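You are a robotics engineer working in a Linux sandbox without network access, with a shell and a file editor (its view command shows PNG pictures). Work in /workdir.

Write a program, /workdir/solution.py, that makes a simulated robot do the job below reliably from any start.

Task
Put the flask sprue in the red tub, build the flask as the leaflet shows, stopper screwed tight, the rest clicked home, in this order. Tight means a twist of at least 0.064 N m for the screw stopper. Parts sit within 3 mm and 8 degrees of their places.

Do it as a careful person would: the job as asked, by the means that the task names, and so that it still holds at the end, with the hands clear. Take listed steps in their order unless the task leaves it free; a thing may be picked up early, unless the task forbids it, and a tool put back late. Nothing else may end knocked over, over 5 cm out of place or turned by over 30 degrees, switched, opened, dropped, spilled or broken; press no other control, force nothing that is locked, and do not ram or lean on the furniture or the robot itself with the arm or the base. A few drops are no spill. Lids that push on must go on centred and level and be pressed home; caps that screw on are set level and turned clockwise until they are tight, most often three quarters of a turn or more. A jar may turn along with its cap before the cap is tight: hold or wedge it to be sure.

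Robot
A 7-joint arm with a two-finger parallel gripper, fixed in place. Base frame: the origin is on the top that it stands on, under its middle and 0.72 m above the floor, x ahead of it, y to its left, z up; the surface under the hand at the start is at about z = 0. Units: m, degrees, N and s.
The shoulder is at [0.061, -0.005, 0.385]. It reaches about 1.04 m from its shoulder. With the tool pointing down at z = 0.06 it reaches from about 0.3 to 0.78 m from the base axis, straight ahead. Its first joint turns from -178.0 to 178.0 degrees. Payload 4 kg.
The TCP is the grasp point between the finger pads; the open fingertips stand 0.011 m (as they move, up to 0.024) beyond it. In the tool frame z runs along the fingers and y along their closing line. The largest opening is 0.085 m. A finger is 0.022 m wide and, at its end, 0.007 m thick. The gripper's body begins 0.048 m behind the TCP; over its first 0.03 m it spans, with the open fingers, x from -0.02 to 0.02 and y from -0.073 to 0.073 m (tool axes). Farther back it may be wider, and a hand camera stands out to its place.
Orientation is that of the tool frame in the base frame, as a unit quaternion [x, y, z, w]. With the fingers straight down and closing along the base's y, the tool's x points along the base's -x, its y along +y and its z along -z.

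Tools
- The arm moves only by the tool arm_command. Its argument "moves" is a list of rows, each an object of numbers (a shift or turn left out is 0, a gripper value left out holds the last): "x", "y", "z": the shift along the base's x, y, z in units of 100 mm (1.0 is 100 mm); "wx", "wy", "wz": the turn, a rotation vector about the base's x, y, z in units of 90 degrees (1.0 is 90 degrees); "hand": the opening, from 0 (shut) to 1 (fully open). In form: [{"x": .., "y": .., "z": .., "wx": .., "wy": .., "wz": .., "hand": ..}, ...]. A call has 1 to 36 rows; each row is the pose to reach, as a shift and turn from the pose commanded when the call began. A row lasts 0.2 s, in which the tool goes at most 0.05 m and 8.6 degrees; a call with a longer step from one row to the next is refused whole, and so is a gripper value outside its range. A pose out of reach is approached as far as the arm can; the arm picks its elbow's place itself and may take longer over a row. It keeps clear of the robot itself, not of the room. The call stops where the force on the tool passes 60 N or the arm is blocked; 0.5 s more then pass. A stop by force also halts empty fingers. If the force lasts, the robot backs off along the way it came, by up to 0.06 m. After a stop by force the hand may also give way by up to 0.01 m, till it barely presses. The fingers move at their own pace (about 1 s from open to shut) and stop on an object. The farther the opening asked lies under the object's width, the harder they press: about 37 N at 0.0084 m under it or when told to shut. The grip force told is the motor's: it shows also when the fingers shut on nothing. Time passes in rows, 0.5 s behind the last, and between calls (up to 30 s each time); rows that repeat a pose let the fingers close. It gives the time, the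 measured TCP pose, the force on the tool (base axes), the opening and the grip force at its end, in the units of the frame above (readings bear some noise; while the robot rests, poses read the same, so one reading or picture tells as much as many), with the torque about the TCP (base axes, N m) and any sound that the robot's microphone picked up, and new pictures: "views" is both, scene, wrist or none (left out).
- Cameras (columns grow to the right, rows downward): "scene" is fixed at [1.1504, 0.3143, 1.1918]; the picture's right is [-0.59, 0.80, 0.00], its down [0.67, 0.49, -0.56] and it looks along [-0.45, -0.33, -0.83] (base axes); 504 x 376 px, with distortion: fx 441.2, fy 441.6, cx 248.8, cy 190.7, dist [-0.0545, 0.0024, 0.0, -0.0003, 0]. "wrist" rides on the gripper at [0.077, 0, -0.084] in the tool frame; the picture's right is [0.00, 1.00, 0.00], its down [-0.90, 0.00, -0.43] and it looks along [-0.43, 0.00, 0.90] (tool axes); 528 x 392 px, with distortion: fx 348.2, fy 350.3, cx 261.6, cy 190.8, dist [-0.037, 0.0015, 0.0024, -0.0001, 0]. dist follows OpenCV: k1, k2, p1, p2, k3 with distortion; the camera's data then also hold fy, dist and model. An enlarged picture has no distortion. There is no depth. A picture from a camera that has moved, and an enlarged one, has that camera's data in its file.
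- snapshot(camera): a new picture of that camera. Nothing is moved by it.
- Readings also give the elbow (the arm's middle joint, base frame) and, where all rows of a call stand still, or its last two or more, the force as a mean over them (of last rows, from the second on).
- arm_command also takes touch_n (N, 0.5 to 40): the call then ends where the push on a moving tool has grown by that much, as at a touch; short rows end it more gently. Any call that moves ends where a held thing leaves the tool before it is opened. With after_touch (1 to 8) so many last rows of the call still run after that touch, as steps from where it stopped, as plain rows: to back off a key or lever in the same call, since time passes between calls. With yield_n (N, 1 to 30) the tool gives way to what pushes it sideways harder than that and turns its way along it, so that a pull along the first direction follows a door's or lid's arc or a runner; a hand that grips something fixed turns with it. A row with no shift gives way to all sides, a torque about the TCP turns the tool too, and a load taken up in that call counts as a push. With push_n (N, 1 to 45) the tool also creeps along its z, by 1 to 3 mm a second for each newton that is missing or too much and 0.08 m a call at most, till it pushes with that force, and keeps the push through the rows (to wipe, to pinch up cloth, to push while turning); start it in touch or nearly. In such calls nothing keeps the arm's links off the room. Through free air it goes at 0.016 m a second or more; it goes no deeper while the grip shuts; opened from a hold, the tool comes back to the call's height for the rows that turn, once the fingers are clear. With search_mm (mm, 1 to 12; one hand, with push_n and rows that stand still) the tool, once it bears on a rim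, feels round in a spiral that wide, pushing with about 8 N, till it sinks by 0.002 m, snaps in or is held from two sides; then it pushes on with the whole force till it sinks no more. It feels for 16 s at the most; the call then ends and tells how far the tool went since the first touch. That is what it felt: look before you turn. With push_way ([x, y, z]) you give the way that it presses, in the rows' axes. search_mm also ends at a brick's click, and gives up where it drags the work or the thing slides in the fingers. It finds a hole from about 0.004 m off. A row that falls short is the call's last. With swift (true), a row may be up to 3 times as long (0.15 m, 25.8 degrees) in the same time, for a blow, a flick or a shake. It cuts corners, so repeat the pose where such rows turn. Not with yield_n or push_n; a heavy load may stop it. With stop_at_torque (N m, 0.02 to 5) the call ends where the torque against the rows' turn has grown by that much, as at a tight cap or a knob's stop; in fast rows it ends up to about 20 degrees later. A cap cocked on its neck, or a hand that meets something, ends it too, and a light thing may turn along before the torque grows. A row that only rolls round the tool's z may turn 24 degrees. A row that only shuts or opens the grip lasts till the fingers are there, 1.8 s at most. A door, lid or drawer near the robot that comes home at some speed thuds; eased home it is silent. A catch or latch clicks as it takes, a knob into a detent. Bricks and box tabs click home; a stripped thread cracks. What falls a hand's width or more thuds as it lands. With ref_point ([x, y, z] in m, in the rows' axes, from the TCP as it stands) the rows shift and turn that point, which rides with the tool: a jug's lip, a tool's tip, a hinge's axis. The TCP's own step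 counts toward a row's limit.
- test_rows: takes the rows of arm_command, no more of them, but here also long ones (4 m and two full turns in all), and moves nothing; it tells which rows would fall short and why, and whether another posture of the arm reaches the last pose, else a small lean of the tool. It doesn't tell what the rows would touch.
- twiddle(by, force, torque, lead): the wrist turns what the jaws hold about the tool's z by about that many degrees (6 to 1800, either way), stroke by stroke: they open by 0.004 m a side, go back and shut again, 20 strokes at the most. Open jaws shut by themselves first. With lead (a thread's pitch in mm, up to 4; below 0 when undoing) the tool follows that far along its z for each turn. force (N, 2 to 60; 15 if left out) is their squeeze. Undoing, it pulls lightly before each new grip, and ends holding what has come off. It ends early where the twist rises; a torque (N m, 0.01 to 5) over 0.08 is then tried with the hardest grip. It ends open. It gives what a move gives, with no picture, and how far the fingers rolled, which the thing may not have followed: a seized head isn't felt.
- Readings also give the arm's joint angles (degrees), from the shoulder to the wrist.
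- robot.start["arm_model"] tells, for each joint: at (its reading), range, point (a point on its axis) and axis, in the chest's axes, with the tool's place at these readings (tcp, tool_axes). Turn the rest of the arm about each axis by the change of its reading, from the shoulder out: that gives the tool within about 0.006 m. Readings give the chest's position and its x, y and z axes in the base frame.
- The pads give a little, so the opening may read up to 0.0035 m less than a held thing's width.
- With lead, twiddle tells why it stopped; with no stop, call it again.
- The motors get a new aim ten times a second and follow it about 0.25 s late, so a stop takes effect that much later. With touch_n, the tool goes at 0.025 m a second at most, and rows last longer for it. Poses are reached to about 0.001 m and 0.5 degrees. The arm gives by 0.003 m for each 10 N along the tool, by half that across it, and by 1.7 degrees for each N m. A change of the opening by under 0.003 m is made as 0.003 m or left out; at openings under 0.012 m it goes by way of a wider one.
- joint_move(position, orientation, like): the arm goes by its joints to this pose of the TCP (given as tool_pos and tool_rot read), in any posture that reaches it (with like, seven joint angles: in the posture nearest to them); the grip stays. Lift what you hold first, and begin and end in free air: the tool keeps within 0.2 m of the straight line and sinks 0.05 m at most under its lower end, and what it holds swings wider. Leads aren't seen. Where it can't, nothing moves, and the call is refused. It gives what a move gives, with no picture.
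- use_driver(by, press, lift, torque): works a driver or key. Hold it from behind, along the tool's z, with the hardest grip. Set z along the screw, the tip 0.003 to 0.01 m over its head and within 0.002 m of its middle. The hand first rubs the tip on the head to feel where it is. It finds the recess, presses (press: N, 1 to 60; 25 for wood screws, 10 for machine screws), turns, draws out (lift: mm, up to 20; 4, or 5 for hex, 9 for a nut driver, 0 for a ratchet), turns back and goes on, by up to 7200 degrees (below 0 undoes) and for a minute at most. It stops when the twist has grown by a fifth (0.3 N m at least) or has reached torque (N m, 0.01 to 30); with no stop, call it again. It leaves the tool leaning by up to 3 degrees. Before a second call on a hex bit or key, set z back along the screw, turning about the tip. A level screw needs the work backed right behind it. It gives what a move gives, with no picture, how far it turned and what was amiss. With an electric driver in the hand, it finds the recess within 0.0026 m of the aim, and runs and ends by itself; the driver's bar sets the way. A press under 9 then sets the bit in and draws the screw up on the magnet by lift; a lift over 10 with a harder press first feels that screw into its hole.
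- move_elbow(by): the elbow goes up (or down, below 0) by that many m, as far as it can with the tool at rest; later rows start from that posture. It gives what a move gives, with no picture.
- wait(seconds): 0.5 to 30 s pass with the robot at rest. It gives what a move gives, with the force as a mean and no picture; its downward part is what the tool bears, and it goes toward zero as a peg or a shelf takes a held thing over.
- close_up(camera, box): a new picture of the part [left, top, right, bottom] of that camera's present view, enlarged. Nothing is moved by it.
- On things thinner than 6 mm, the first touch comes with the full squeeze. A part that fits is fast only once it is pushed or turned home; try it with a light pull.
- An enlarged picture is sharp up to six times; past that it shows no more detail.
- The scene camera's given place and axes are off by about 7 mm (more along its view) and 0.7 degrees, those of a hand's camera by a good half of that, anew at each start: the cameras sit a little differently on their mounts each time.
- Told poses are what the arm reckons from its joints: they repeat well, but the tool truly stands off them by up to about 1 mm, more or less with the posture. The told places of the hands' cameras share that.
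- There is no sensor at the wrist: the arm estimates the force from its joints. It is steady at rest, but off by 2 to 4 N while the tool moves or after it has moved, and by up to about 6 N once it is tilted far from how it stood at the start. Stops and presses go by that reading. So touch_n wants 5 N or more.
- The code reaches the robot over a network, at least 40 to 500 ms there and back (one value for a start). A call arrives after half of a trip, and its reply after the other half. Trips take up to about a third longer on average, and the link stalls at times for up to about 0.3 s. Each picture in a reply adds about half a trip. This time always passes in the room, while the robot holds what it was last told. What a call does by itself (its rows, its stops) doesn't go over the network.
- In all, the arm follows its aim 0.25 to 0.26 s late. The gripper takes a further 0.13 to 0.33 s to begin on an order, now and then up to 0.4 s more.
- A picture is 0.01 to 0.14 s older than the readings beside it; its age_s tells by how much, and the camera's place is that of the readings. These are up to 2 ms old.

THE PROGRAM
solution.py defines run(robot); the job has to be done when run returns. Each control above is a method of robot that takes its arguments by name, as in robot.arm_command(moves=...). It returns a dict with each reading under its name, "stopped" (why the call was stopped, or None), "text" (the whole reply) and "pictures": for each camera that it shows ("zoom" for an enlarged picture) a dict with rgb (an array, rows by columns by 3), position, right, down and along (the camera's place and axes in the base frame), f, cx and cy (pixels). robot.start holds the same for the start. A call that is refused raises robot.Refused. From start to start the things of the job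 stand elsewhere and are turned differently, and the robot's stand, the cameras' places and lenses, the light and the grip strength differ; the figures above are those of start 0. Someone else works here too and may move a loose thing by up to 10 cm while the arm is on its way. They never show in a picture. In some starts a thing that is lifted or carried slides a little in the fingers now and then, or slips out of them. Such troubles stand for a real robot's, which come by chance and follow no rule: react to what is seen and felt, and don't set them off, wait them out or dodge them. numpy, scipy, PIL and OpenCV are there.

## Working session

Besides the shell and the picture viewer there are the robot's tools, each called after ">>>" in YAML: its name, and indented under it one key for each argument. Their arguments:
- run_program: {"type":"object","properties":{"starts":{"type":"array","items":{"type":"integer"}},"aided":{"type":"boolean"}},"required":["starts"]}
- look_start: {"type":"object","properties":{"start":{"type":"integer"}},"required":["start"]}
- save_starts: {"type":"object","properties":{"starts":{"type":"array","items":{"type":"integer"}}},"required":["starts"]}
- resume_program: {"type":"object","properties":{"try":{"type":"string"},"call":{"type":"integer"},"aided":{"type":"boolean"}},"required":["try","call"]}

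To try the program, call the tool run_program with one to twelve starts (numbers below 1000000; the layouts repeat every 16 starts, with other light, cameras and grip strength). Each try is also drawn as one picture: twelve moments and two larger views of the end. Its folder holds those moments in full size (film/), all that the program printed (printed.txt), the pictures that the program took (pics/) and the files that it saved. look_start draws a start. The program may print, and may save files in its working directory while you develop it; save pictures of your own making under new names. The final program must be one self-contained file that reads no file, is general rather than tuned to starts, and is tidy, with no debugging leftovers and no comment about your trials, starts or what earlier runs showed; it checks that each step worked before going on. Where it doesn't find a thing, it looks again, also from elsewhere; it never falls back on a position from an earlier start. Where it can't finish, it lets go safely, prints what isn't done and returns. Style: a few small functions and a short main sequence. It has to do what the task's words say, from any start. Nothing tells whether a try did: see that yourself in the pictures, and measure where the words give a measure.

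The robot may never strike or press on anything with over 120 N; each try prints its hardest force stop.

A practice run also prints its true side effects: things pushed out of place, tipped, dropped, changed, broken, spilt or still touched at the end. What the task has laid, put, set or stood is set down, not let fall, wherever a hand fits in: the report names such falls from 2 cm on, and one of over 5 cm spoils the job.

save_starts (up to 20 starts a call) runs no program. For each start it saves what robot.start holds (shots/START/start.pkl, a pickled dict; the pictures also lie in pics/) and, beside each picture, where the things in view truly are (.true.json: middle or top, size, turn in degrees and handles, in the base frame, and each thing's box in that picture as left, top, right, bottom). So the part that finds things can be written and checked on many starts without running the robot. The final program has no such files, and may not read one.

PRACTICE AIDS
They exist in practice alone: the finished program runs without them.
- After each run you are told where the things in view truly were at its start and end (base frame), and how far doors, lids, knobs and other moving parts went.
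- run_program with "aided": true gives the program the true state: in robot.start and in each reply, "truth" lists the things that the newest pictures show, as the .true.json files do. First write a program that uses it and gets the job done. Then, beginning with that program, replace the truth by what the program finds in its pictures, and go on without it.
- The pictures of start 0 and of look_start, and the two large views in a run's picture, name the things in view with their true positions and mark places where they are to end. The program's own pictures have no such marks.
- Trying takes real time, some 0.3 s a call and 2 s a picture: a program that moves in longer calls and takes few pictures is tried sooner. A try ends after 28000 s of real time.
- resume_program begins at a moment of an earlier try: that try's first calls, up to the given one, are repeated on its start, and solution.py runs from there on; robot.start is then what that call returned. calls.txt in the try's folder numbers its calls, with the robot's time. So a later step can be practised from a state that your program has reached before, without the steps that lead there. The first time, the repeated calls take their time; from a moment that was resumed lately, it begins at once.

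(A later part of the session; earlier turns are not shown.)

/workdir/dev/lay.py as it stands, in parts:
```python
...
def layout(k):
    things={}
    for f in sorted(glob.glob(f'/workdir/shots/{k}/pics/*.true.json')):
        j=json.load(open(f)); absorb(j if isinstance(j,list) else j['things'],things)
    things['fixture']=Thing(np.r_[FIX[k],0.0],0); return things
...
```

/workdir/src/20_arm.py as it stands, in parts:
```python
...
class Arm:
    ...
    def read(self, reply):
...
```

```bash
cd /workdir && cat src/30_plan.py src/40_see.py src/45_find.py
```

```text
# ---------------------------------------------------------------- room to move

STAND = ([(0.06, 0.0, 0.055, 0.42), (-0.07, 0.165, 0.04, 2.0), (0.0, 0.0, 0.125, 0.06)]
         + [(0.085, y, 0.028, 0.1) for y in np.linspace(-0.12, 0.2, 17)]
         + [(x, y, 0.028, 0.1) for x in np.linspace(-0.08, 0.06, 8) for y in (-0.12, 0.2)])


def columns(name, thing):
    """Upright cylinders (x, y, radius, top) that cover the thing."""
    ahead, left = heading(thing.yaw), heading(thing.yaw + 90)
    if name == "leaflet":
        spots = [(a, b, 0.018, 0.04 + 0.235 * min(1, (0.085 - a) / 0.14))
                 for a in np.linspace(0.085, -0.085, 8) for b in np.linspace(-0.2, 0.2, 17)]
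    elif name == "tub":
        spots = [(a, b, 0.013, 0.046) for a in np.linspace(-0.047, 0.047, 7) for b in np.linspace(-0.047, 0.047, 7)
                 if max(abs(a), abs(b)) > 0.046]
    elif name == "fixture":
        spots = [(a, b, 0.03, 0.013) for a in (-0.042, 0, 0.042) for b in (-0.042, 0, 0.042)]
    elif name == "shell" and thing.lying:
        spots = ([(a, b, 0.025, 0.097) for a in np.linspace(0.018, 0.135, 7) for b in (-0.024, 0.024)]
                 + [(0.15, 0, 0.042, 0.09), (0.172, 0, 0.03, 0.078)]
                 + [(a, 0, 0.007, 0.053) for a in np.linspace(0.2, 0.245, 6)]
                 + [(a, b, 0.015, 0.04) for a in np.linspace(0.045, 0.11, 4) for b in (-0.066, 0.066)])
    elif name == "shell":
        spots = [(0, 0, 0.049, 0.165), (0, 0, 0.036, 0.185), (0, 0, 0.03, 0.195), (0.07, 0, 0.016, 0.13)]
    elif name == "sprue":
        spots = [(0, 0, 0.006, 0.063)]
    elif name == "liner":
        spots = [(0, 0, 0.039, 0.156), (0, 0, 0.02, 0.169)]
    else:
        spots = [(0, 0, PARTS[name].radius, PARTS[name].height)]
    base = 0.0 if thing.lying else thing.at[2]
    return [(*(thing.at + a * ahead + b * left)[:2], radius, base + top) for a, b, radius, top in spots]


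def obstacles(things, but=()):
    return np.array(STAND + [c for name, thing in things.items() if name not in but for c in columns(name, thing)])


def hand_balls(opening):
    """Balls (x, y, z, radius) in the tool frame that cover the fingers, the gripper, the cameras and the wrist."""
    tip, half = fingertip(opening), opening / 2
    finger = [(half + 0.006, tip - back, 0.0065) for back in (0.006, 0.016, 0.027)]
    finger += [(half + 0.017, tip - 0.047, 0.012), (0.034 + 0.62 * half, -0.052, 0.013), (0.048 + 0.25 * half, -0.075, 0.013)]
    balls = [(x, side * y, z, radius) for y, z, radius in finger for x in (-0.006, 0.006) for side in (-1, 1)]
    balls += [(0, y, -0.07, 0.021) for y in (-0.018, 0.018)] + [(0.06, y, -0.148, 0.026) for y in (-0.022, 0.022)]
    balls += [(-0.044, 0, -0.102, 0.02), (0.084, 0, -0.095, 0.02), (0, 0, -0.125, 0.04)]
    return np.array(balls + [(0, 0, z, 0.045) for z in (-0.17, -0.215, -0.26, -0.31)])


def gap(balls, blocks):
    """The least distance between the balls and the cylinders."""
    across = np.hypot(balls[:, None, 0] - blocks[:, 0], balls[:, None, 1] - blocks[:, 1]) - blocks[:, 2]
    return (np.maximum(across, balls[:, None, 2] - blocks[:, 3]) - balls[:, None, 3]).min()


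def room(position, axes, opening, blocks):
    """How far hand and forearm stay from the obstacles, and all but the fingers from the table."""
    elbow, wrist = stance(posture(position, axes))[2:]
    balls = hand_balls(opening)
    balls[:, :3] = position + balls[:, :3] @ axes.T
    balls = np.vstack([balls, np.c_[np.linspace(wrist, elbow, 6), np.full(6, 0.048)]])
    return min(gap(balls, blocks), (balls[12:, 2] - balls[12:, 3]).min())


def climb(position, axes, height):
    """Poses straight up to this height, drawn in where the arm is too short."""
    levels = np.linspace(position[2], height, int((height - position[2]) / 0.035) + 2)
    return [(within_reach(np.r_[position[:2], z], axes), axes) for z in levels]


def travel(arm, position, axes, blocks, load=(0.01, 0.025), opening=None):
    """Rise, swing over everything and come down at the pose. The load is (radius, depth under the TCP)."""
    widest, (radius, depth) = max(arm.opening, opening or 0.0), load

    def clearance(at, turned):
        held = np.array([[at[0], at[1], at[2] - depth + radius, radius]])
        return min(at[2] - depth, gap(held, blocks), room(at, turned, widest, blocks), 0.015)

    best = -np.inf
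    for height in max(arm.position[2], position[2]) + np.arange(0.0, 0.5, 0.02):
        ways = climb(arm.position, arm.axes, height), climb(position, axes, height)[::-1]
        path = np.linspace(posture(*ways[0][-1], arm.joints), posture(*ways[1][0]), 24)
        least = min(clearance(*stance(joints)[:2]) for joints in path)
        if least > best + 0.002:
            best, (up, down), goal = least, ways, path[-1]
        if best > 0.0125:
            break
    if not (arm.follow(up[1:]) and arm.swing(posture(*up[-1], arm.joints), 12.0) and arm.swing(goal)
            and arm.follow(down, opening)):
        raise Trouble(f"the arm was stopped on its way: {arm.stopped}")


def grip_pose(part, at, yaw, lean):
    """Where the tool stands when it holds the part that is at this place."""
    axes = attitude(yaw, lean)
    edge = 0.011 * np.clip(lean / 35.0, -0.75, 0.75)
    on_axis = at + UP * (part.tip + abs((0.011 - abs(edge)) * axes[2, 0]))
    return on_axis + axes @ [edge, part.aside, -fingertip(part.width)], axes


def best_grip(part, at, blocks, leans, yaws=None):
    """The roomiest yaw for the first of the leans that leaves the hand enough room, as (room, yaw, lean)."""
    swing = bearing(at - SHOULDER)
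    found = [(-1.0, swing, 0.0)]
    for size in leans:
        for lean in {size, -size}:
            for yaw in swing + np.arange(-165, 166, 15) if yaws is None else yaws:
                pose = grip_pose(part, at, yaw, lean)
                if reachable(*pose):
                    space = min(room(*pose, min(part.width + 0.016, 0.085), blocks), 0.018)
                    found.append((space - 2e-5 * abs(wrap(yaw - swing)), yaw, lean))
        if max(found)[0] > 0.006:
            break
    return max(found)


def free_spots(things, name):
    """Places between the things, within easy reach, where this part could stand; the roomiest first."""
    part, blocks = PARTS[name], obstacles(things, but=[name])
    grid = np.mgrid[-0.2:0.8:0.02, -0.7:0.7:0.02, 0:1].reshape(3, -1).T
    out = np.hypot(*(grid - SHOULDER)[:, :2].T)
    inside = Delaunay(things["table"]).find_simplex(grid[:, :2]) >= 0
    spots = grid[inside & (out > 0.32) & (out < 0.66)]
    reach = blocks[:, 2] + np.where(blocks[:, 3] > 0.08, 0.03, 0.0)
    space = (np.linalg.norm(spots[:, None, :2] - blocks[:, :2], axis=2) - reach).min(axis=1) - part.radius
    return [spots[i] for i in np.argsort(-space) if space[i] > 0.012]


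# ---------------------------------------------------------------- pictures

CELL = 0.002
WOOD = np.array([4.9, 0.18, -0.25])


class View:
    """A picture with its camera, whose mount is corrected by what the arm has measured."""

    def __init__(self, picture, arm=None):
        self.picture, self.rgb = picture, picture["rgb"].astype(np.float32)
        self.tones = tones(cv2.GaussianBlur(self.rgb, (0, 0), 0.7))
        wooden = (np.abs(self.tones - WOOD) < [0.6, 0.09, 0.12]).all(axis=2)
        self.tones -= np.median(self.tones[wooden], axis=0) if wooden.mean() > 0.05 else WOOD
        self.remount(arm.mount if arm else np.zeros(6))
        self.free = np.ones(self.rgb.shape[:2], np.float32)
        for block in finger_blocks(arm.opening) if arm else ():
            corners = self.project(arm.position + block @ arm.axes.T)
            cv2.fillConvexPoly(self.free, cv2.convexHull(corners.astype(np.int32)), 0.0)

    def remount(self, mount):
        told = Rotation.from_matrix(np.column_stack([self.picture[key] for key in ("right", "down", "along")]))
        self.origin = self.picture["position"] + told.apply(mount[:3])
        self.axes = (told * Rotation.from_rotvec(mount[3:])).as_matrix()
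        return self

    def project(self, points):
        seen = (points - self.origin) @ self.axes
        return seen[..., :2] / np.maximum(seen[..., 2:], 0.01) * self.picture["f"] + [self.picture["cx"], self.picture["cy"]]

    def on_level(self, pixels, height):
        rays = (pixels - [self.picture["cx"], self.picture["cy"]]) / self.picture["f"] @ self.axes[:, :2].T + self.axes[:, 2]
        return self.origin + rays * (height - self.origin[2]) / rays[..., 2:]

    def likeness(self, colour):
        """For each pixel, from 0 to 1, how well it has this colour."""
        low, high = np.float32(COLOURS[colour]).T
        off = np.maximum(np.maximum(low - self.tones, self.tones - high), 0) / np.float32([0.25, 0.05, 0.06])
        return np.exp(-(off * off).sum(axis=2)) * self.free

    def sample(self, image, points):
        """The image's values at a two-dimensional array of points; zero outside the picture."""
        return cv2.remap(image, self.project(points).astype(np.float32), None, cv2.INTER_LINEAR)


def finger_blocks(opening):
    """The corners, in the tool frame, of blocks that cover the pads and their links."""
    half, tip = opening / 2, fingertip(opening)
    pad = [(0.012, half - 0.001, half + 0.009, tip + 0.001), (0.012, half - 0.001, half + 0.0145, tip - 0.006),
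           (0.012, half - 0.001, half + 0.0145, tip - 0.04)]
    link = [(0.014, half + 0.006, half + 0.02, tip - 0.018), (0.02, half, half + 0.036, tip - 0.042),
            (0.02, 0.0, half + 0.04, -0.05)]
    return [np.array([(x * deep, side * y, z) for deep, *ys, z in block for y in ys for x in (-1, 1)])
            for block in (pad, link) for side in (-1, 1)]


def tones(rgb):
    """Brightness, redness and blueness, as logarithms."""
    red, green, blue = np.moveaxis(np.log(rgb + 8.0), -1, 0)
    return np.stack([green, red - green, blue - green], axis=-1)


def level_grid(low, high, height=0.0, cell=CELL):
    x, y = np.meshgrid(np.arange(low[0], high[0], cell), np.arange(low[1], high[1], cell))
    return np.stack([x, y, np.full_like(x, height)], axis=-1)


def find_table(view):
    """The outline of the wooden top at which the scene camera looks."""
    aim = view.on_level(np.array([view.picture["cx"], view.picture["cy"]]), 0.0)
    grid = level_grid(aim - 0.9, aim + 0.9, cell=0.006)
    near, mask = np.linalg.norm(grid - aim, axis=2) < 0.4, np.uint8(view.sample(view.likeness("wood"), grid) > 0.8)
    patches = cv2.connectedComponents(cv2.morphologyEx(mask, cv2.MORPH_OPEN, np.ones((5, 5))))[1]
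    large = np.flatnonzero(np.bincount(patches[near & (patches > 0)]) > 600)
    return cv2.convexHull(grid[np.isin(patches, large)][:, :2].astype(np.float32))


def inside(table, point):
    return cv2.pointPolygonTest(table, (float(point[0]), float(point[1])), True)


def stations(table):
    """Poses high over the table; each next one shows the most of what the earlier ones showed least."""
    cells = np.array([cell for cell in level_grid((-1, -1), (1, 1), cell=0.04).reshape(-1, 3)
                      if inside(table, cell) > 0 and 0.13 < np.linalg.norm(cell) < 1.03])
    poses = [(SHOULDER * [1, 1, 0] + out * heading(swing) + 0.42 * UP, attitude(swing, lean))
             for out, lean in ((0.29, 0), (0.39, 15), (0.5, 20), (0.61, 20), (0.72, 25)) for swing in range(-150, 151, 6)]
    poses = [(at, axes) for at, axes in poses if room(at, axes, 0.085, np.array(STAND)) > 0.035
             and min(inside(table, at + axes @ [0.09, side, -0.09]) for side in (-0.05, 0.05)) > 0.0]
    seen = np.array([(cells - at - axes @ CAMERA_AT) @ axes @ CAMERA_AXES for at, axes in poses])
    across, down = np.abs(seen[..., 0] / seen[..., 2]), seen[..., 1] / seen[..., 2]
    shown = (across < 0.65) & (down > -0.5) & (down < np.where(across < 0.3, 0.5, 0.12))
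    wanted = np.ones(len(cells))
    while True:
        best = np.argmax(shown @ wanted)
        wanted[shown[best]] *= 0.25
        shown[best] = False
        yield poses[best]


# ---------------------------------------------------------------- fitting outlines

def outline(section, eye):
    """The visible creases and limbs of a turned part, as points and tangents in its own frame."""
    points, tangents = [], []
    for (r, z), (next_r, next_z) in zip(section, np.roll(section, -1, axis=0)):
        for angle in np.linspace(0, 360, int(3000 * r), endpoint=False):
            points.append(r * heading(angle) + z * UP)
            tangents.append(heading(angle + 90))
        if min(r, next_r) > 0 and next_z > z:
            slope = (next_r - r) / (next_z - z)
            cosine = (r + slope * (eye[2] - z)) / (np.hypot(*eye[:2]) + 1e-6)
            for side in (-1, 1) if abs(cosine) < 1 else ():
                out = heading(bearing(eye) + side * np.degrees(np.arccos(cosine)))
                for up in np.arange(0.001, next_z - z, 0.002):
                    points.append((r + slope * up) * out + (z + up) * UP)
                    tangents.append(UP + slope * out)
    points, solid = np.array(points), np.zeros((1100, 300), np.uint8)
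    solid = cv2.erode(cv2.fillPoly(solid, [np.int32(section * 5000 + [0, 5])], 1), np.ones((3, 3)))
    sight = (eye - points) / np.linalg.norm(eye - points, axis=1, keepdims=True)
    rays = points[:, None] + sight[:, None] * np.arange(0.0005, 0.1, 0.001)[:, None]
    places = np.stack([np.hypot(rays[..., 0], rays[..., 1]), rays[..., 2] + 0.001], axis=-1) * 5000
    seen = ~cv2.remap(solid, places.astype(np.float32), None, cv2.INTER_NEAREST).any(axis=1)
    return points[seen], np.array(tangents)[seen]


def edge_scores(view, section, thing, twists, blur):
    """For each small twist (shift, turn) of the thing: how well its outline then lies on edges of the picture."""
    points, tangents = (local @ thing.axes.T for local in outline(section, (view.origin - thing.at) @ thing.axes))
    free = view.sample(view.free, (thing.at + points)[None])[0] > 0.99
    if free.sum() < 0.25 * len(free):
        return np.zeros(len(twists))
    points, tangents = points[free], tangents[free]
    along = view.project(thing.at + points + 1e-4 * tangents) - view.project(thing.at + points)
    u, v = (along / np.linalg.norm(along, axis=1, keepdims=True)).T
    smooth = cv2.GaussianBlur(tones(view.rgb), (0, 0), blur) * np.float32([0.3, 0.45, 0.45]) * blur
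    right, down = cv2.Sobel(smooth, -1, 1, 0), cv2.Sobel(smooth, -1, 0, 1)
    tensor = np.dstack([(right * right).sum(2), (right * down).sum(2), (down * down).sum(2)])
    arms = points - thing.axes[:, 2] * section[:, 1].max() / 2
    moved = thing.at + points + twists[:, None, :3] + np.cross(twists[:, None, 3:], arms)
    contrast = np.sqrt(np.abs((view.sample(tensor, moved) * np.c_[v * v, -2 * u * v, u * u]).sum(axis=2)))
    return (contrast / (contrast + 0.12)).mean(axis=1)


def fit(view, section, thing, freedoms):
    """The pose, within these twists either way, at which the outline fits best, and how well it stands out."""
    pixel = np.linalg.norm(view.origin - thing.point(section[:, 1].max())) / view.picture["f"]
    freedoms, worth = np.array(freedoms, float), None
    for steps, scale in ((7 if len(freedoms) < 3 else 4, 1.0), (3, 0.25), (2, 0.07), (2, 0.02)):
        twists = np.array(list(itertools.product(np.linspace(-scale, scale, 2 * steps + 1), repeat=len(freedoms)))) @ freedoms
        scores = edge_scores(view, section, thing, twists, max(1.0, 0.5 * np.abs(twists[:, :3]).max() / steps / pixel))
        best, middle = twists[np.argmax(scores - 1e-3 * np.linalg.norm(twists, axis=1))], section[:, 1].max() / 2
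        axes = Rotation.from_rotvec(best[3:]).as_matrix() @ thing.axes
        thing = Thing(thing.point(middle) + best[:3] - middle * axes[:, 2], axes=axes)
    around = np.array([np.r_[size * heading(angle), 0, 0, 0] for size in (0.0, 0.004, 0.007) for angle in range(0, 360, 45)])
    scores = edge_scores(view, section, thing, around, max(1.0, 0.0003 / pixel))
    return thing, scores[0] - scores[8:].mean()


def shifts(*vectors):
    return [np.r_[vector, 0, 0, 0] for vector in vectors]


def turns(*vectors):
    return [np.r_[0, 0, 0, vector] for vector in vectors]


# ---------------------------------------------------------------- finding things

def square(half):
    return lambda ahead, left: np.maximum(np.abs(ahead), np.abs(left)) - half


def ring(inner, outer):
    return lambda ahead, left: np.maximum(np.hypot(ahead, left) - outer, inner - np.hypot(ahead, left))


def side_view(part):
    """The shape of a part that lies on its side."""
    heights = np.linspace(0, part.height, 40)
    rim = part.section[np.flatnonzero(part.section[:, 1] == 0)[-1]:np.argmax(part.section[:, 1]) + 1]
    radii = np.interp(heights, rim[:, 1], rim[:, 0])
    return lambda ahead, left: np.maximum(np.abs(left) - np.interp(ahead + part.height / 2, heights, radii),
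                                          np.abs(ahead) - part.height / 2)


def leaflet_foot(ahead, left):
    """The shape of the strip along the leaflet's lower edge; what lies behind it does not count."""
    return np.where(ahead > -0.03, np.maximum(ahead, np.abs(left) - 0.21), 1.0)


def matches(views, area, colour, level, shape, reach, yaws=(0.0,), count=1):
    """The places (score, point, yaw) at which this shape, on this level, has the colour and stands out from the table."""
    grid = level_grid(*area, level)
    shown = sum(view.sample(view.free, grid) for view in views) + 0.05
    own, wood = (sum(view.sample(view.likeness(name), grid) for view in views) / shown for name in (colour, "wood"))
    reach, scores = np.ceil(reach / CELL + 6) * CELL, []
    for yaw in yaws:
        local = level_grid((-reach, -reach), (reach + CELL / 2,) * 2) @ turn(UP, yaw)
        outside = shape(local[..., 0], local[..., 1])
        core, rim = (mask / mask.sum() for mask in (outside < -0.0005, (outside > 0.003) & (outside < 0.011)))
        scores.append(cv2.filter2D(own, -1, core - 0.7 * rim) * (0.6 + 0.4 * cv2.filter2D(wood, -1, rim)))
    best, found = np.max(scores, axis=0), []
    for _ in range(count):
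        cell = np.unravel_index(np.argmax(best), best.shape)
        found.append((best[cell], grid[cell] * [1, 1, 0], yaws[np.argmax([score[cell] for score in scores])]))
        best[np.linalg.norm(grid - grid[cell], axis=2) < 0.025] = -1.0
    return found


def find_fittings(views, area):
    """The fixture, the tub and the leaflet, as far as the pictures show them."""
    found = {}
    for name, colour, level, shape, reach, yaws in (
            ("fixture", "black", 0.006, square(0.065), 0.093, range(0, 90, 3)),
            ("tub", "red", 0.04, square(0.055), 0.08, range(0, 90, 5)),
            ("leaflet", "paper", 0.004, leaflet_foot, 0.215, range(0, 360, 3))):
        score, at, yaw = matches(views, area, colour, level, shape, reach, yaws)[0]
        print(name, round(score, 2)) if DEBUG else None
        if score > 0.3:
            found[name] = Thing(at, yaw)
    return found


def sightings(views, area, name, count):
    """The likeliest places of a part, by its colour and then by its outline, as (score, thing)."""
    part = PARTS[name]
    widest = part.section[part.section[:, 0] > 0.8 * part.radius]
    outer, level = widest[np.argmax(widest[:, 1])]
    hollow = part.section[:, 0].min() if part.aside else 0.0
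    guesses = [(score, Thing(at)) for score, at, _ in
               matches(views, area, part.colour, level, ring(hollow or -1.0, outer), outer, count=count)]
    if name == "shell":
        guesses += [(score, Thing(at + part.radius * UP - part.height / 2 * heading(yaw), yaw, 90.0)) for score, at, yaw in
                    matches(views, area, part.colour, part.radius, side_view(part), 0.11, range(0, 360, 5))]
    found = []
    for score, thing in guesses:
        top = thing.point(part.height)[None, None]
        near = sorted((view for view in views if view.sample(view.free, top)[0, 0] > 0.5),
                      key=lambda view: np.linalg.norm(view.origin - top))[:2]
        if near and score > 0.1:
            thing, sharp = max((fit(view, part.section, thing, on_table(thing, 0.008)) for view in near), key=lambda pair: pair[1])
            found.append((score + 2 * sharp, thing))
    return found


def on_table(thing, by):
    """The freedoms of a thing that rests on a level surface."""
    return shifts([by, 0, 0], [0, by, 0]) + (turns([0, 0, 0.08]) if thing.lying else [])


def covers(name, thing, point):
    spots = np.array(columns(name, thing))
    return (np.linalg.norm(spots[:, :2] - point[:2], axis=1) < spots[:, 2] - 0.004).any()


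def find_parts(views, area, names, things, count=3):
    """The named parts, each at its likeliest place that nothing else takes up."""
    seen = [(score, name, thing) for name in names for score, thing in sightings(views, area, name, count)]
    found = {}
    for score, name, thing in sorted(seen, key=lambda entry: -entry[0]):
        taken = any(covers(other, there, thing.point(0.01)) for other, there in {**things, **found}.items()
                    if other not in names or other in found)
        print('   ', name, round(score, 2), thing.at.round(3), thing.lying, taken, name in found) if DEBUG else None
        if score > 0.45 and name not in found and not taken:
            found[name] = thing
    return found


DEBUG = False
```

```bash
cd /workdir && cat dev/aided.py dev/lay.py dev/mech.py dev/mech2.py dev/start13.py; cat dev/exp_lib.py; cat build.sh; tail -40 solution.py
```

```text
NAMES={'flask foot':'foot','liner cushion':'cushion','steel liner':'liner','rubber collar':'collar','tea strainer':'strainer','small flask shell':'shell','neck gasket':'gasket','screw stopper':'stopper','stopper spring':'spring','pouring button':'button','inner cup':'inner cup','flask cup':'cup','red tub':'tub','leaflet':'leaflet','flask sprue':'sprue'}
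RAW={}
def absorb(truth,things):
    for t in truth:
        n=NAMES[t['name']]; RAW[n]=t; c=np.array(t.get('centre',t.get('top')),float)
        if n=='tub': things[n]=Thing(c*[1,1,0],t['yaw'])
        elif n=='leaflet': things[n]=Thing(c*[1,1,0],t['yaw']-90)
        elif n=='shell':
            if t['tilt']>45:
                u=heading(t['yaw']-90); things[n]=Thing(c*[1,1,0]-0.0975*u-0.0155*heading(t['yaw'])+[0,0,0.048],t['yaw']-90,90)
            else: things[n]=Thing(c-[0,0,0.0975]-0.0175*heading(t['yaw']),t['yaw'])
        elif n=='sprue': things[n]=Thing(c-[0,0,0.0315],t['yaw'])
        else: things[n]=Thing(c-[0,0,PARTS[n].height/2],t['yaw'])
def peek(arm,things,cam='wrist'):
    r=arm.robot.snapshot(camera=cam); absorb(r['truth'],things); return r
def show(tag,arm,*names):
    print(tag,np.round(arm.position,4).tolist(),'F',arm.force.tolist(),'w',arm.opening,arm.heard or '',(arm.stopped or '')[:90],*[(n,RAW[n]['centre'],RAW[n]['tilt']) for n in names if n in RAW]); arm.heard.clear()
import pickle,json,glob,sys
exec(open('/workdir/src/00_head.py').read()); exec(open('/workdir/src/10_geom.py').read()); exec(open('/workdir/src/30_plan.py').read()); exec(open('/workdir/dev/aided.py').read())
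FIX={0:(.600,-.140),1:(.594,-.131),2:(.489,.257),3:(.49,.275),4:(.603,-.147),5:(.331,-.107),6:(.594,-.142),7:(.6,-.148),8:(.603,-.133),9:(.351,-.505),10:(.597,-.153),11:(.337,-.532),12:(.394,.465),13:(.600,-.140),14:(.601,.252),15:(.58,-.144)}
def layout(k):
    things={}
    for f in sorted(glob.glob(f'/workdir/shots/{k}/pics/*.true.json')):
        j=json.load(open(f)); absorb(j if isinstance(j,list) else j['things'],things)
    things['fixture']=Thing(np.r_[FIX[k],0.0],0); return things
def start(k): return pickle.load(open(f'/workdir/shots/{k}/start.pkl','rb'))
class FakeArm:
    def __init__(s,hand,mount=np.zeros(6)): s.position,s.axes,s.opening=hand; s.mount=mount
def surveys():
    for f in sorted(glob.glob('/workdir/runs/*/survey.pkl')):
        d=pickle.load(open(f,'rb')); k=int(f.split('start')[1].split('/')[0]); th={}; absorb(list(d['raw'].values()),th); th['fixture']=Thing(np.r_[FIX[k%16],0.0],0)
        yield k,[View(p,FakeArm(h)) for p,h in d['views']],d['table'],th
exec(open('/workdir/src/40_see.py').read())
def overlay(view,section,thing,scale=2,mask=True):
    im=cv2.resize(view.rgb[:,:,::-1].astype('u1'),None,fx=scale,fy=scale,interpolation=cv2.INTER_CUBIC)
    P=outline(section,(view.origin-thing.at)@thing.axes)[0]@thing.axes.T+thing.at
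    for u,v in view.project(P): cv2.circle(im,(int(((u+.5)*scale-.5)*8),int(((v+.5)*scale-.5)*8)),8,(255,0,255),-1,cv2.LINE_AA,3)
    if mask:
        cs,_=cv2.findContours(cv2.resize((view.free<.5).astype('u1'),None,fx=scale,fy=scale),cv2.RETR_LIST,cv2.CHAIN_APPROX_SIMPLE); cv2.drawContours(im,cs,-1,(0,255,0),1)
    return im
def sheet(ims,cols,name='/workdir/tmp/a.png',w=None):
    w=w or 1900//cols; ims=[cv2.resize(i,(w,int(w*ims[0].shape[0]/ims[0].shape[1])),interpolation=cv2.INTER_AREA) for i in ims]; ims+=[ims[0]*0]*(-len(ims)%cols)
    cv2.imwrite(name,np.vstack([np.hstack(ims[i:i+cols]) for i in range(0,len(ims),cols)]))
exec(open('/workdir/src/45_find.py').read())
LEANS=range(0,66,10)
def look(arm,things,name):
    peek(arm,things); things.pop('sprue',None)
def pick(arm,things,name,leans,yaws=None,squeeze=0.004):
    part=PARTS[name]
    space,yaw,lean=best_grip(part,things[name].at,obstacles(things,but=[name]),leans,yaws)
    if space<-0.002: raise Trouble('no room '+name)
    p,R=grip_pose(part,things[name].at,yaw,lean)
    travel(arm,p+0.06*UP,R,obstacles(things),opening=min(0.085,part.width+0.014)); look(arm,things,name)
    p,R=grip_pose(part,things[name].at,yaw,lean)
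    arm.move(p+0.03*UP,R); arm.move(p,R,step=0.01); arm.move(p,R); arm.grip(max(0,part.width-squeeze)); arm.rise(0.04,step=0.01); look(arm,things,name); show('picked %d/%d'%(yaw,lean),arm,name)
    hold=arm.axes.T@(things[name].at-arm.position); things.pop(name)
    return hold,lean
def stage(arm,things,name):
    part=PARTS[name]; hold,lean=pick(arm,things,name,LEANS); blocks=obstacles(things)
    for spot in free_spots(things,name)[:40]:
        sw=bearing(spot-SHOULDER)
        opts=[(min(room(*grip_pose(part,spot,y,lean),part.width+0.012,blocks),0.02)-1e-5*abs(y-sw),y) for y in sw+np.arange(-150,151,15) if reachable(*grip_pose(part,spot,y,lean))]
        if opts and max(opts)[0]>0.012: break
    p,R=grip_pose(part,spot,max(opts)[1],lean)
    travel(arm,p+0.03*UP,R,blocks,load=(part.radius+part.aside,p[2])); arm.move(p+0.006*UP,R); arm.rise(-0.012,step=0.002,touch_n=5); print(arm.joints,arm.stopped); arm.grip(min(0.085,part.width+0.012)); arm.rise(0.06)
    look(arm,things,name); show('staged',arm,name)
def fetch(arm,things,name,yaws=None):
    if best_grip(PARTS[name],things[name].at,obstacles(things,but=[name]),[0],yaws)[0]<0.005: stage(arm,things,name)
    return pick(arm,things,name,[0],yaws)[0]
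def hover(arm,things,name,hold,c,yaw=None):
    part=PARTS[name]; R=attitude(bearing(c-SHOULDER) if yaw is None else yaw); p=c*[1,1,0]+UP*(part.entry+0.008)-R@hold
    travel(arm,p,R,obstacles(things),load=(part.radius+part.aside,hold[2])); arm.move(p,R); arm.move(p,R); t={}; peek(arm,t); show('hover',arm,name)
def tell(tag,arm,things,*names):
    look(arm,things,None); show(tag,arm,*names)
def load13(arm):
    things={'table':np.array([[0.15,0.07],[0.95,0.07],[0.95,-0.33],[0.15,-0.3]]),'fixture':Thing(np.array([0.6,-0.1404,0]))}
    absorb(START13,things); things.pop('sprue',None); return things
def obstacles(things, but=()):
    return np.array(STAND + [c for name, thing in things.items() if name not in but and name!='table' for c in columns(name, thing)])
def press(arm,things,name,c,top,opening,forces=(15,30,45)):
    z=top+fingertip(opening)
    arm.move(c*[1,1,0]+UP*(z+0.02),opening=opening); arm.move(c*[1,1,0]+UP*(z+0.004))
    for f in forces:
        arm.push(f,rows=10); h=bool(arm.heard); tell('press %d'%f,arm,things,name)
        if h: break
    arm.push(2,rows=8); arm.rise(0.05)
def put(arm,things,name,c,opening,force=12,yaws=None,yaw=None):
    hold=fetch(arm,things,name,yaws); hover(arm,things,name,hold,c,yaw)
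    arm.push(force,rows=3,search_mm=4); print('   ',[l for l in arm.last.split('\n') if l.startswith(('search','the','felt','sunk'))]); tell('push',arm,things,name)
    arm.push(3,rows=5); arm.grip(min(0.085,PARTS[name].width+0.01)); arm.rise(0.04); tell('let go',arm,things,name)
    t=things[name].at; press(arm,things,name,t,t[2]+PARTS[name].height,opening)
_read=Arm.read
def read(self,reply):
    self.last=reply['text']; return _read(self,reply)
Arm.read=read
def state(arm):
    things=load13(arm); c=np.array([0.601,-0.1403,0])
    for n,z in (('foot',.006),('cushion',.01),('liner',.0225),('collar',.178),('strainer',.1615)): things[n].at=c+z*UP
    things['shell']=Thing(c+0.014*UP,180); return things,c
def extra(arm): print('   ',[l[:300] for l in arm.last.split('\n') if not l.startswith(('t:','tool_','wrist_f','grip_w','finger_f','joint','elbow','chest','mean f'))])
def zoom(arm,name,box=[150,130,374,298]): cv2.imwrite(name+'.png',arm.robot.close_up(camera='wrist',box=box)['pictures']['zoom']['rgb'][:,:,::-1])
START13= [{'name': 'flask sprue', 'centre': [0.402, -0.177, 0.216], 'yaw': 165.0, 'tilt': 0}, {'name': 'flask foot', 'centre': [0.594, 0.056, 0.01], 'yaw': 74.0, 'tilt': 0}, {'name': 'liner cushion', 'centre': [0.466, -0.024, 0.01], 'yaw': 95.0, 'tilt': 0}, {'name': 'steel liner', 'centre': [0.905, -0.339, 0.085], 'yaw': 174.0, 'tilt': 0}, {'name': 'rubber collar', 'centre': [0.771, -0.139, 0.005], 'yaw': -66.0, 'tilt': 0}, {'name': 'tea strainer', 'centre': [0.943, -0.014, 0.019], 'yaw': 125.0, 'tilt': 0}, {'name': 'inner cup', 'centre': [0.303, 0.047, 0.015], 'yaw': -159.0, 'tilt': 0}, {'name': 'small flask shell', 'centre': [0.385, -0.173, 0.098], 'yaw': 165.0, 'tilt': 0}, {'name': 'neck gasket', 'centre': [0.524, -0.219, 0.004], 'yaw': 52.0, 'tilt': 0}, {'name':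 'screw stopper', 'centre': [0.691, -0.058, 0.013], 'yaw': -33.0, 'tilt': 0}, {'name': 'pouring button', 'centre': [0.546, -0.057, 0.008], 'yaw': -121.0, 'tilt': 0}, {'name': 'flask cup', 'centre': [0.362, -0.041, 0.026], 'yaw': -175.0, 'tilt': 0}, {'name': 'red tub', 'top': [0.231, -0.195, 0.004], 'yaw': 180}, {'name': 'leaflet', 'centre': [0.588, -0.375, 0.133], 'yaw': -178, 'tilt': 0}, {'name': 'stopper spring', 'centre': [0.172, -0.03, 0.01], 'yaw': 0, 'tilt': 0}]
import itertools, pickle
import cv2
import numpy as np
from scipy.optimize import least_squares
from scipy.spatial.transform import Rotation
# ---------------------------------------------------------------- geometry

UP = np.array([0.0, 0.0, 1.0])
SHOULDER = np.array([0.06, 0.0, 0.385])
UPPER_ARM, FOREARM, HAND = 0.4208, 0.3143, 0.3095
CAMERA_AT = np.array([0.077, 0.0, -0.0845])
CAMERA_AXES = np.array([[0.0, -0.903, -0.43], [1.0, 0.0, 0.0], [0.0, -0.43, 0.903]])


def turn(axis, degrees):
    axis = np.asarray(axis, float)
    return Rotation.from_rotvec(axis / np.linalg.norm(axis) * np.radians(degrees)).as_matrix()


def heading(degrees):
    return np.array([np.cos(np.radians(degrees)), np.sin(np.radians(degrees)), 0.0])


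def bearing(vector):
    return np.degrees(np.arctan2(vector[1], vector[0]))


def wrap(degrees):
    return (degrees + 180.0) % 360.0 - 180.0


def attitude(yaw, lean=0.0):
    """Tool axes with a level closing line, the camera towards yaw and the fingers leaning that way."""
    out, s, c = heading(yaw), np.sin(np.radians(lean)), np.cos(np.radians(lean))
    return np.column_stack([c * out + s * UP, [out[1], -out[0], 0.0], s * out - c * UP])


def yaw_and_lean(axes):
    yaw = bearing(axes[:, 1]) + 90.0
    return yaw, np.degrees(np.arctan2(axes[:, 2] @ heading(yaw), -axes[2, 2]))


def fingertip(opening):
    """How far the fingertips stand beyond the TCP at this opening."""
    return np.sqrt(0.0575 ** 2 - (opening / 2 - 0.0057) ** 2) - 0.0328


def posture(position, axes):
    """Joint angles, elbow and wrist for this tool pose with the elbow up, or None out of reach."""
    wrist = position - HAND * axes[:, 2]
    arm = wrist - SHOULDER
    span = np.linalg.norm(arm)
    if not 0.262 < span < 0.7325:
        return None
    bend = np.arccos((span ** 2 - UPPER_ARM ** 2 - FOREARM ** 2) / (2 * UPPER_ARM * FOREARM))
    lift = np.arccos(arm[2] / span) - np.arctan2(FOREARM * np.sin(bend), UPPER_ARM + FOREARM * np.cos(bend))
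    swing = bearing(arm)
    local = attitude(swing, 180.0 - np.degrees(lift + bend)).T @ axes
    side = -1.0 if local[0, 2] > 0 else 1.0
    roll = np.degrees(np.arctan2(side * local[1, 2], -side * local[0, 2]))
    pitch = side * np.degrees(np.arccos(np.clip(local[2, 2], -1.0, 1.0)))
    spin = np.degrees(np.arctan2(side * local[2, 1], side * local[2, 0]))
    if abs(pitch) > 112.0 or abs(spin) > 160.0:
        return None
    elbow = SHOULDER + UPPER_ARM * (np.sin(lift) * heading(swing) + np.cos(lift) * UP)
    return [swing, np.degrees(lift), 0.0, np.degrees(bend), roll, pitch, spin], elbow, wrist

class View:
    def __init__(s, pic, fix=np.zeros(6)):
        s.pic=pic; s.rgb=pic['rgb']
        u,_,vt=np.linalg.svd(np.column_stack([pic['right'],pic['down'],pic['along']])); s.C0=u@vt; s.set(fix)
    def set(s,fix):
        s.o=s.pic['position']+s.C0@fix[:3]; s.C=s.C0@Rotation.from_rotvec(fix[3:]).as_matrix(); return s
    def project(s,X):
        q=(np.asarray(X)-s.o)@s.C; return q[...,:2]/q[...,2:]*s.pic['f']+[s.pic['cx'],s.pic['cy']]
    def on_plane(s,uv,z):
        n=(np.asarray(uv)-[s.pic['cx'],s.pic['cy']])/s.pic['f']; d=n@s.C[:,:2].T+s.C[:,2]
        return s.o+d*((z-s.o[2])/d[...,2:])
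class Arm:
    def __init__(s,robot):
        s.robot=robot; s.take(robot.start); s.fix=np.zeros(6); s.n=0
    def take(s,r):
        s.last=r; s.p=np.array(r['tool_pos']); s.R=Rotation.from_quat(r['tool_rot']).as_matrix(); s.force=np.array(r['wrist_force']); s.width=r['grip_width']; return r
    def by(s,d=(0,0,0),rv=(0,0,0),hand=None,step=0.04,turn=8,hold=0,**kw):
        d=np.asarray(d,float); rv=np.asarray(rv,float)
        n=max(1,int(np.ceil(max(np.linalg.norm(d)/step,np.linalg.norm(rv)/turn)))); n=min(n,36-hold)
        rows=[]
        for i in list(range(1,n+1))+[n]*hold:
            row=dict(zip(('x','y','z','wx','wy','wz'),map(float,np.r_[d*10,rv/90]*i/n)))
            if hand is not None: row['hand']=float(np.clip(hand/0.085,0,1))
            rows.append(row)
        return s.take(s.robot.arm_command(moves=rows,**kw))
    def go(s,p=None,R=None,**kw):
        d=np.zeros(3) if p is None else np.asarray(p)-s.p
        rv=np.zeros(3) if R is None else Rotation.from_matrix(R@s.R.T).as_rotvec(degrees=True)
        return s.by(d,rv,**kw)
    def jump(s,p,R):
        p=np.asarray(p,float)
        return s.take(s.robot.joint_move(position=p.tolist(),orientation=Rotation.from_matrix(R).as_quat().tolist(),like=[float(v) for v in posture(p,R)[0]]))
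    def zoom(s,pt,size,name=None):
        q=(s.R@CAMERA_AXES).T@(np.asarray(pt)-s.p-s.R@CAMERA_AT)
        u,v=262+349*q[0]/q[2],191+349*q[1]/q[2]; h=max(33,349*size/2/q[2])
        box=[max(0,int(u-h*4/3)),max(0,int(v-h)),min(528,int(u+h*4/3)),min(392,int(v+h))]
        pic=s.robot.close_up(camera='wrist',box=box)['pictures']['zoom']; pic['tool']=(s.p,s.R,s.width); pic['fix']=s.fix
        if name: cv2.imwrite(name+'.png',pic['rgb'][:,:,::-1]); pickle.dump(pic,open(name+'.pkl','wb'))
        return View(pic,s.fix)
def bolts(x,y,yaw):
    return np.array([[x,y,0.0102]+0.0532*np.sqrt(2)*heading(yaw+45+90*k) for k in range(4)])
def bolt_spots(v):
    g=cv2.GaussianBlur(v.rgb.astype(np.float32).min(2),(0,0),0.7); px=v.pic['f']/v.o[2]
    k=int(0.016*px)|1; top=cv2.dilate(g,np.ones((k,k))); bg=cv2.morphologyEx(g,cv2.MORPH_OPEN,np.ones((k,k)))
    n,l,st,ce=cv2.connectedComponentsWithStats(((g>(top+bg)/2)&(top>1.5*bg+10)).astype(np.uint8))
    return np.array([ce[i] for i in range(1,n) if 25e-6<st[i,4]/px**2<130e-6 and max(st[i,2:4])<1.5*min(st[i,2:4]) and st[i,4]>0.55*st[i,2]*st[i,3]])
def calibrate(a,c,yaw=0):
    az=bearing(c-SHOULDER); vs=[]
    for off,z,t in (([0,0.07],0.33,-90),([0,-0.07],0.33,90),([0,0],0.2,90),([0,0],0.2,0),([0,0],0.2,-90)):
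        p=np.r_[c[:2]+off,z]
        if len(vs)<2: a.jump(p,attitude(az+t))
        else: a.go(p,attitude(az+t))
        vs.append(a.zoom(c,0.19,'cal%d'%len(vs)))
    obs=[]
    for v in vs:
        sp=bolt_spots(v); X=v.on_plane(sp,0.0102)
        for k,b in enumerate(bolts(c[0],c[1],yaw)):
            d=np.linalg.norm(X-b,axis=1)
            if d.min()<0.025: obs.append((v,k,sp[d.argmin()]))
    def res(x):
        B=bolts(*x[:3]); return np.r_[np.concatenate([v.set(x[3:]).project(B[k])-uv for v,k,uv in obs]),x[3:6]/0.004*0.3,x[6:]/0.007*0.3]
    s=least_squares(res,np.r_[c[:2],yaw,np.zeros(6)],x_scale=[1e-3,1e-3,.1]+[1e-3]*6,loss='soft_l1')
    a.fix=s.x[3:]; print('cal',len(obs),np.round(s.x[:3],4),np.round(a.fix*1e3,2),np.std(s.fun).round(2)); return np.r_[s.x[:2],0],s.x[2]
def show(tag,r,*names):
    T={t['name']:t for t in r.get('truth',[])}
    snd=[l[:150] for l in r['text'].split('\n') if not l.startswith(('t:','tool_','wrist_f','torque','grip_w','finger_f','joint a','elbow','chest','joints allow','mean f'))]
    print(tag,r['tool_pos'],'F',r['wrist_force'],'w',r['grip_width'],snd or '',*[(T[n]['centre'],T[n]['yaw'],T[n]['tilt']) for n in names if n in T])
def truth(r): return {t['name']:t for t in r['truth']}
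def touch(a,p,R,hand=0.0):
    a.go(np.array(p)+[0,0,0.012+fingertip(hand)],R,hand=hand,hold=3); a.by([0,0,-0.02],step=0.002,touch_n=6); a.by([0,0,-0.002],step=0.001); z=a.p[2]; f=a.force[2]; a.by([0,0,0.04]); return round(z-fingertip(hand),4),f
def press(a,upto,names=(),dz=0.002,nmax=20,views='none'):
    f0=a.force.copy(); out=heading(bearing(a.p-SHOULDER)); a.f0=f0; a.lat=np.zeros(3)
    for i in range(nmax):
        f=a.force-f0; lat=(np.array([f[0],f[1],0])*0.00012-out*dz*0.3) if f[2]>3 else np.zeros(3); a.lat+=lat
        r=a.by(lat-[0,0,dz],step=0.001,views=views); show(' press',r,*names)
        if a.force[2]-f0[2]>upto: break
def unload(a): a.by(np.array([0,0,max(0,a.force[2]-a.f0[2])*0.00055])-a.lat,step=0.002)
#!/bin/bash
# usage: build.sh [extra files appended]
cd /workdir; cat src/*.py "$@" > solution.py; python -c "import ast;ast.parse(open('solution.py').read())"
    cells = np.array([cell for cell in level_grid((-1, -1), (1, 1), cell=0.04).reshape(-1, 3)
                      if inside(table, cell) > 0 and 0.13 < np.linalg.norm(cell) < 1.03])
    poses = [(SHOULDER * [1, 1, 0] + out * heading(swing) + 0.42 * UP, attitude(swing, lean))
             for out, lean in ((0.29, 0), (0.39, 15), (0.5, 20), (0.61, 20), (0.72, 25)) for swing in range(-150, 151, 6)]
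    poses = [(at, axes) for at, axes in poses if min(inside(table, at + axes @ [0.09, side, -0.09]) for side in (-0.05, 0.05)) > 0.0]
    seen = np.array([(cells - at - axes @ CAMERA_AT) @ axes @ CAMERA_AXES for at, axes in poses])
    across, down = np.abs(seen[..., 0] / seen[..., 2]), seen[..., 1] / seen[..., 2]
    shown = (across < 0.65) & (down > -0.5) & (down < np.where(across < 0.3, 0.5, 0.12))
    wanted = np.ones(len(cells))
    while True:
        best = np.argmax(shown @ wanted)
        wanted[shown[best]] *= 0.25
        shown[best] = False
        yield poses[best]


NAMES={'flask foot':'foot','liner cushion':'cushion','steel liner':'liner','rubber collar':'collar','tea strainer':'strainer','small flask shell':'shell','neck gasket':'gasket','screw stopper':'stopper','stopper spring':'spring','pouring button':'button','inner cup':'inner cup','flask cup':'cup','red tub':'tub','leaflet':'leaflet','flask sprue':'sprue'}
RAW={}
def absorb(truth,things):
    for t in truth:
        n=NAMES[t['name']]; RAW[n]=t; c=np.array(t.get('centre',t.get('top')),float)
        if n=='tub': things[n]=Thing(c*[1,1,0],t['yaw'])
        elif n=='leaflet': things[n]=Thing(c*[1,1,0],t['yaw']-90)
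        elif n=='shell':
            if t['tilt']>45:
                u=heading(t['yaw']-90); things[n]=Thing(c*[1,1,0]-0.0975*u-0.0155*heading(t['yaw'])+[0,0,0.048],t['yaw']-90,True)
            else: things[n]=Thing(c-[0,0,0.0975]-0.0175*heading(t['yaw']),t['yaw'])
        elif n=='sprue': things[n]=Thing(c-[0,0,0.0315],t['yaw'])
        else: things[n]=Thing(c-[0,0,PARTS[n].height/2],t['yaw'])
def peek(arm,things,cam='wrist'):
    r=arm.robot.snapshot(camera=cam); absorb(r['truth'],things); return r
def show(tag,arm,*names):
    print(tag,np.round(arm.position,4).tolist(),'F',arm.force.tolist(),'w',arm.opening,arm.heard or '',(arm.stopped or '')[:90],*[(n,RAW[n]['centre'],RAW[n]['tilt']) for n in names if n in RAW]); arm.heard.clear()
import pickle
def run(robot):
    arm=Arm(robot); table=find_table(View(robot.start['pictures']['scene'])); g=stations(table); st=sorted([next(g) for _ in range(8)],key=lambda q:bearing(q[0]-SHOULDER))
    things={}; absorb(robot.start['truth'],things); out=[]; orig=robot.close_up
    for p,R in st:
        travel(arm,p,R,np.array(STAND)); v=arm.look(); out.append((v.picture,v.hand)); absorb(robot.wait(seconds=0.5).get('truth',[]),things)
    pickle.dump(dict(views=out,table=table,raw=RAW,scene=robot.start['pictures']['scene']),open('survey.pkl','wb')); print(len(RAW))
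```

View /workdir/start0/pics/000_scene.png

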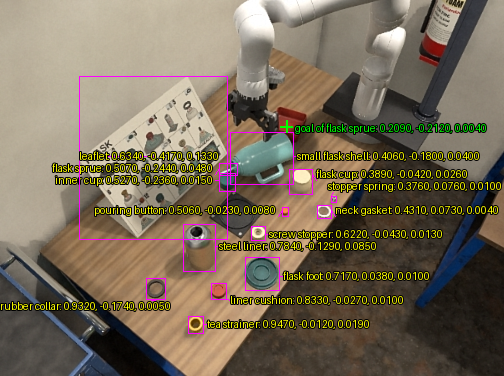

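```bash
cd /workdir && ls runs tmp | head -150; ls runs/034*/ ; cat runs/034*/printed.txt | tail -40
```

```text
runs:
002_start0
003_start0
003_start3
004_start3
005_start3
006_start3
007_start3
008_start3
009_start0
010_start0
011_start13
012_start13
013_start13
014_start0
015_start13
016_start13
017_start13
018_start13
019_start13
020_start13
021_start13
022_start13
023_start0
024_start13
025_start13
026_start13
027_start13
028_start13
029_start13
030_start13
031_start13
032_start13
033_start13
034_start13
035_start16
035_start17
036_start18
036_start19
036_start20
036_start21
036_start22
036_start23
036_start24
036_start25
036_start26
036_start27
036_start28
036_start29

tmp:
a.png
b.png
c0.npy
leaf.png
m.py
r.py
scene0.png
scene1.png
scene2.png
scene3.png
t.py
wrist0.png
wrist1.png
wrist2.png
wrist3.png
button_after.png
button_hover.png
calls.txt
cup_after.png
cup_hover.png
film
film.png
inner_cup_after.png
inner_cup_hover.png
pics
printed.txt
solution.py
press 6 [0.6015, -0.1402, 0.2594] F [-0.6, 0.7, 5.8] w 0.0   ('button', [0.601, -0.14, 0.228], 0)
press 12 [0.6021, -0.1405, 0.2593] F [-2.4, 0.9, 12.8] w 0.0   ('button', [0.602, -0.14, 0.228], 0)
press 20 [0.6019, -0.1405, 0.2591] F [-2.9, 0.8, 20.1] w 0.0   ('button', [0.602, -0.14, 0.227], 0)
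press 30 [0.6033, -0.1408, 0.2595] F [-6.5, 2.1, 30.6] w 0.0   ('button', [0.603, -0.141, 0.228], 1)
after [0.6008, -0.14, 0.3084] F [2.7, 0.8, -0.2] w 0.0   ('button', [0.601, -0.14, 0.228], 0)
travel 0.31 [-13.9, 38.2, 1.5, 69.8, -1.0, 72.1, 0.9] [-15.  38.   0.  70.   0.  72.   0.] [ 16.   5.   0. 122.   0.  63.  -0.]
picked 16/-10 [0.2851, 0.0651, 0.0752] F [1.7, 0.0, -2.2] w 0.0502   ('inner cup', [0.284, 0.065, 0.055], 0)
travel 0.1 [16.3, 42.6, 0.4, 137.0, -0.6, 10.3, 0.7] [ 16.  39.   0. 137.   0.  14.  -1.] [ 5. 73.  0. 37.  0. 80.  0.]
[5.8, 78.3, 1.8, 36.1, -1.6, 75.7, 0.6] stopped in row 7: the force on the tool changed by as much as was asked; the commanded pose now lies on the row's line, as far along as the tool got
staged [0.7008, 0.0605, 0.0952] F [1.8, 0.7, -1.3] w 0.0619   ('inner cup', [0.7, 0.06, 0.015], 0)
travel 0.1 [5.9, 73.0, 1.8, 37.1, -1.4, 80.0, 0.5] [ 5. 73.  0. 37.  0. 80. -0.] [ 5. 64.  0. 59.  0. 58. -0.]
picked 5/0 [0.7001, 0.0601, 0.074] F [1.0, 0.2, -1.4] w 0.0502   ('inner cup', [0.7, 0.06, 0.055], 0)
[6.0, 65.3, 1.4, 58.9, -1.1, 55.6, 0.6]
travel 0.3 [6.0, 65.3, 1.4, 58.9, -1.1, 55.6, 0.6] [ 6. 52.  0. 45.  0. 83. -0.] [-15.  38.   0.  71.   0.  70.   0.]
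hover [0.5997, -0.14, 0.2787] F [2.0, 0.4, 0.0] w 0.0502   ('inner cup', [0.6, -0.14, 0.261], 0)
[-14.4, 39.4, 0.5, 73.3, -0.4, 67.2, 0.6]
touch [0.6002, -0.1402, 0.2427] F [1.4, 0.2, 1.2] w 0.0502  stopped in row 22: the force on the tool changed by as much as was asked; the commanded po ('inner cup', [0.6, -0.14, 0.224], 0)
    ['torque: [-0.03, 0.17, 0.14]', "stopped in row 22: the force on the tool changed by as much as was asked; the commanded pose now lies on the row's line, as far along as the tool got"]
push10 [0.6004, -0.1403, 0.2426] F [0.0, 1.1, 9.9] w 0.0502   ('inner cup', [0.6, -0.14, 0.224], 0)
let go [0.6003, -0.1399, 0.3014] F [1.8, 0.2, -0.5] w 0.06   ('inner cup', [0.6, -0.14, 0.224], 0)
press 6 [0.6008, -0.1396, 0.2627] F [1.3, 0.4, 5.8] w 0.0   ('inner cup', [0.6, -0.14, 0.224], 0)
press 12 [0.6011, -0.1396, 0.2626] F [-0.2, 0.8, 11.8] w 0.0   ('inner cup', [0.601, -0.14, 0.224], 0)
press 20 [0.6014, -0.1399, 0.2625] F [-2.1, 1.9, 19.6] w 0.0   ('inner cup', [0.601, -0.141, 0.224], 0)
press 30 [0.6024, -0.14, 0.2628] F [-5.6, 2.1, 30.5] w 0.0   ('inner cup', [0.602, -0.141, 0.224], 0)
after [0.5996, -0.1393, 0.311] F [1.5, 0.4, -0.3] w 0.0   ('inner cup', [0.6, -0.14, 0.224], 0)
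travel 0.31 [-14.4, 37.9, 0.7, 70.0, -0.7, 72.2, 0.8] [-15.  38.   0.  70.  -0.  72.   1.] [ -9.   3.   0. 123.   0.  54.  -0.]
picked -8/0 [0.3324, -0.0415, 0.0663] F [1.3, -0.2, -2.5] w 0.0692   ('cup', [0.332, -0.041, 0.066], 0)
[-8.5, 43.5, 0.3, 138.9, 1.1, -2.3, -1.3]
travel 0.29 [-8.5, 43.5, 0.3, 138.9, 1.1, -2.3, -1.3] [ -8.   5.   0. 125.   0.  50.  -1.] [-15.  39.   0.  72.   0.  70.   0.]
hover [0.6, -0.141, 0.2745] F [1.2, 0.4, -1.4] w 0.0692   ('cup', [0.599, -0.141, 0.274], 0)
[-14.1, 40.1, 1.2, 72.9, -0.8, 67.5, 0.8]
touch [0.6005, -0.1406, 0.2206] F [2.0, 0.5, 0.4] w 0.0692  stopped in row 31: the force on the tool changed by as much as was asked; the commanded po ('cup', [0.6, -0.14, 0.22], 0)
    ['torque: [-0.03, 0.08, 0.04]', "stopped in row 31: the force on the tool changed by as much as was asked; the commanded pose now lies on the row's line, as far along as the tool got"]
push10 [0.6011, -0.1406, 0.2201] F [0.6, 1.2, 9.2] w 0.0692   ('cup', [0.601, -0.14, 0.22], 0)
let go [0.5991, -0.1412, 0.2783] F [1.7, -0.2, -2.1] w 0.079 ['snap']  ('cup', [0.6, -0.14, 0.22], 0)
press 6 [0.6014, -0.1404, 0.2703] F [-1.0, 0.9, 6.8] w 0.0   ('cup', [0.601, -0.14, 0.22], 0)
press 12 [0.6013, -0.1404, 0.2702] F [-0.9, 0.6, 12.3] w 0.0   ('cup', [0.601, -0.14, 0.22], 0)
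press 20 [0.6017, -0.1404, 0.2702] F [-3.3, 1.1, 20.0] w 0.0   ('cup', [0.601, -0.14, 0.22], 0)
press 30 [0.6023, -0.1405, 0.2702] F [-5.5, 1.7, 30.7] w 0.0   ('cup', [0.602, -0.14, 0.22], 0)
after [0.6003, -0.1398, 0.3195] F [1.3, 0.2, -1.5] w 0.0   ('cup', [0.6, -0.14, 0.22], 0)
```

```bash
cd /workdir && cat > tmp/lay_all.py <<'E'
exec(open('/workdir/dev/lay.py').read())
for k in range(16):
    th=layout(k)
    f=th['fixture'].at
    print(k,'fix',f[:2],'leaf',th['leaflet'].at[:2].round(2),round(th['leaflet'].yaw), 'tub',th['tub'].at[:2].round(2) if 'tub' in th else None,'shell',th['shell'].at[:2].round(2),round(th['shell'].yaw),th['shell'].lying, len(th))
E
python tmp/lay_all.py
```

```text
0 fix [ 0.6  -0.14] leaf [ 0.63 -0.42] 88 tub [ 0.21 -0.21] shell [ 0.31 -0.15] -25 True 16Traceback (most recent call last):
  File "/workdir/tmp/lay_all.py", line 5, in <module>
    print(k,'fix',f[:2],'leaf',th['leaflet'].at[:2].round(2),round(th['leaflet'].yaw), 'tub',th['tub'].at[:2].round(2) if 'tub' in th else None,'shell',th['shell'].at[:2].round(2),round(th['shell'].yaw),th['shell'].lying, len(th))
                               ~~^^^^^^^^^^^
KeyError: 'leaflet'
```

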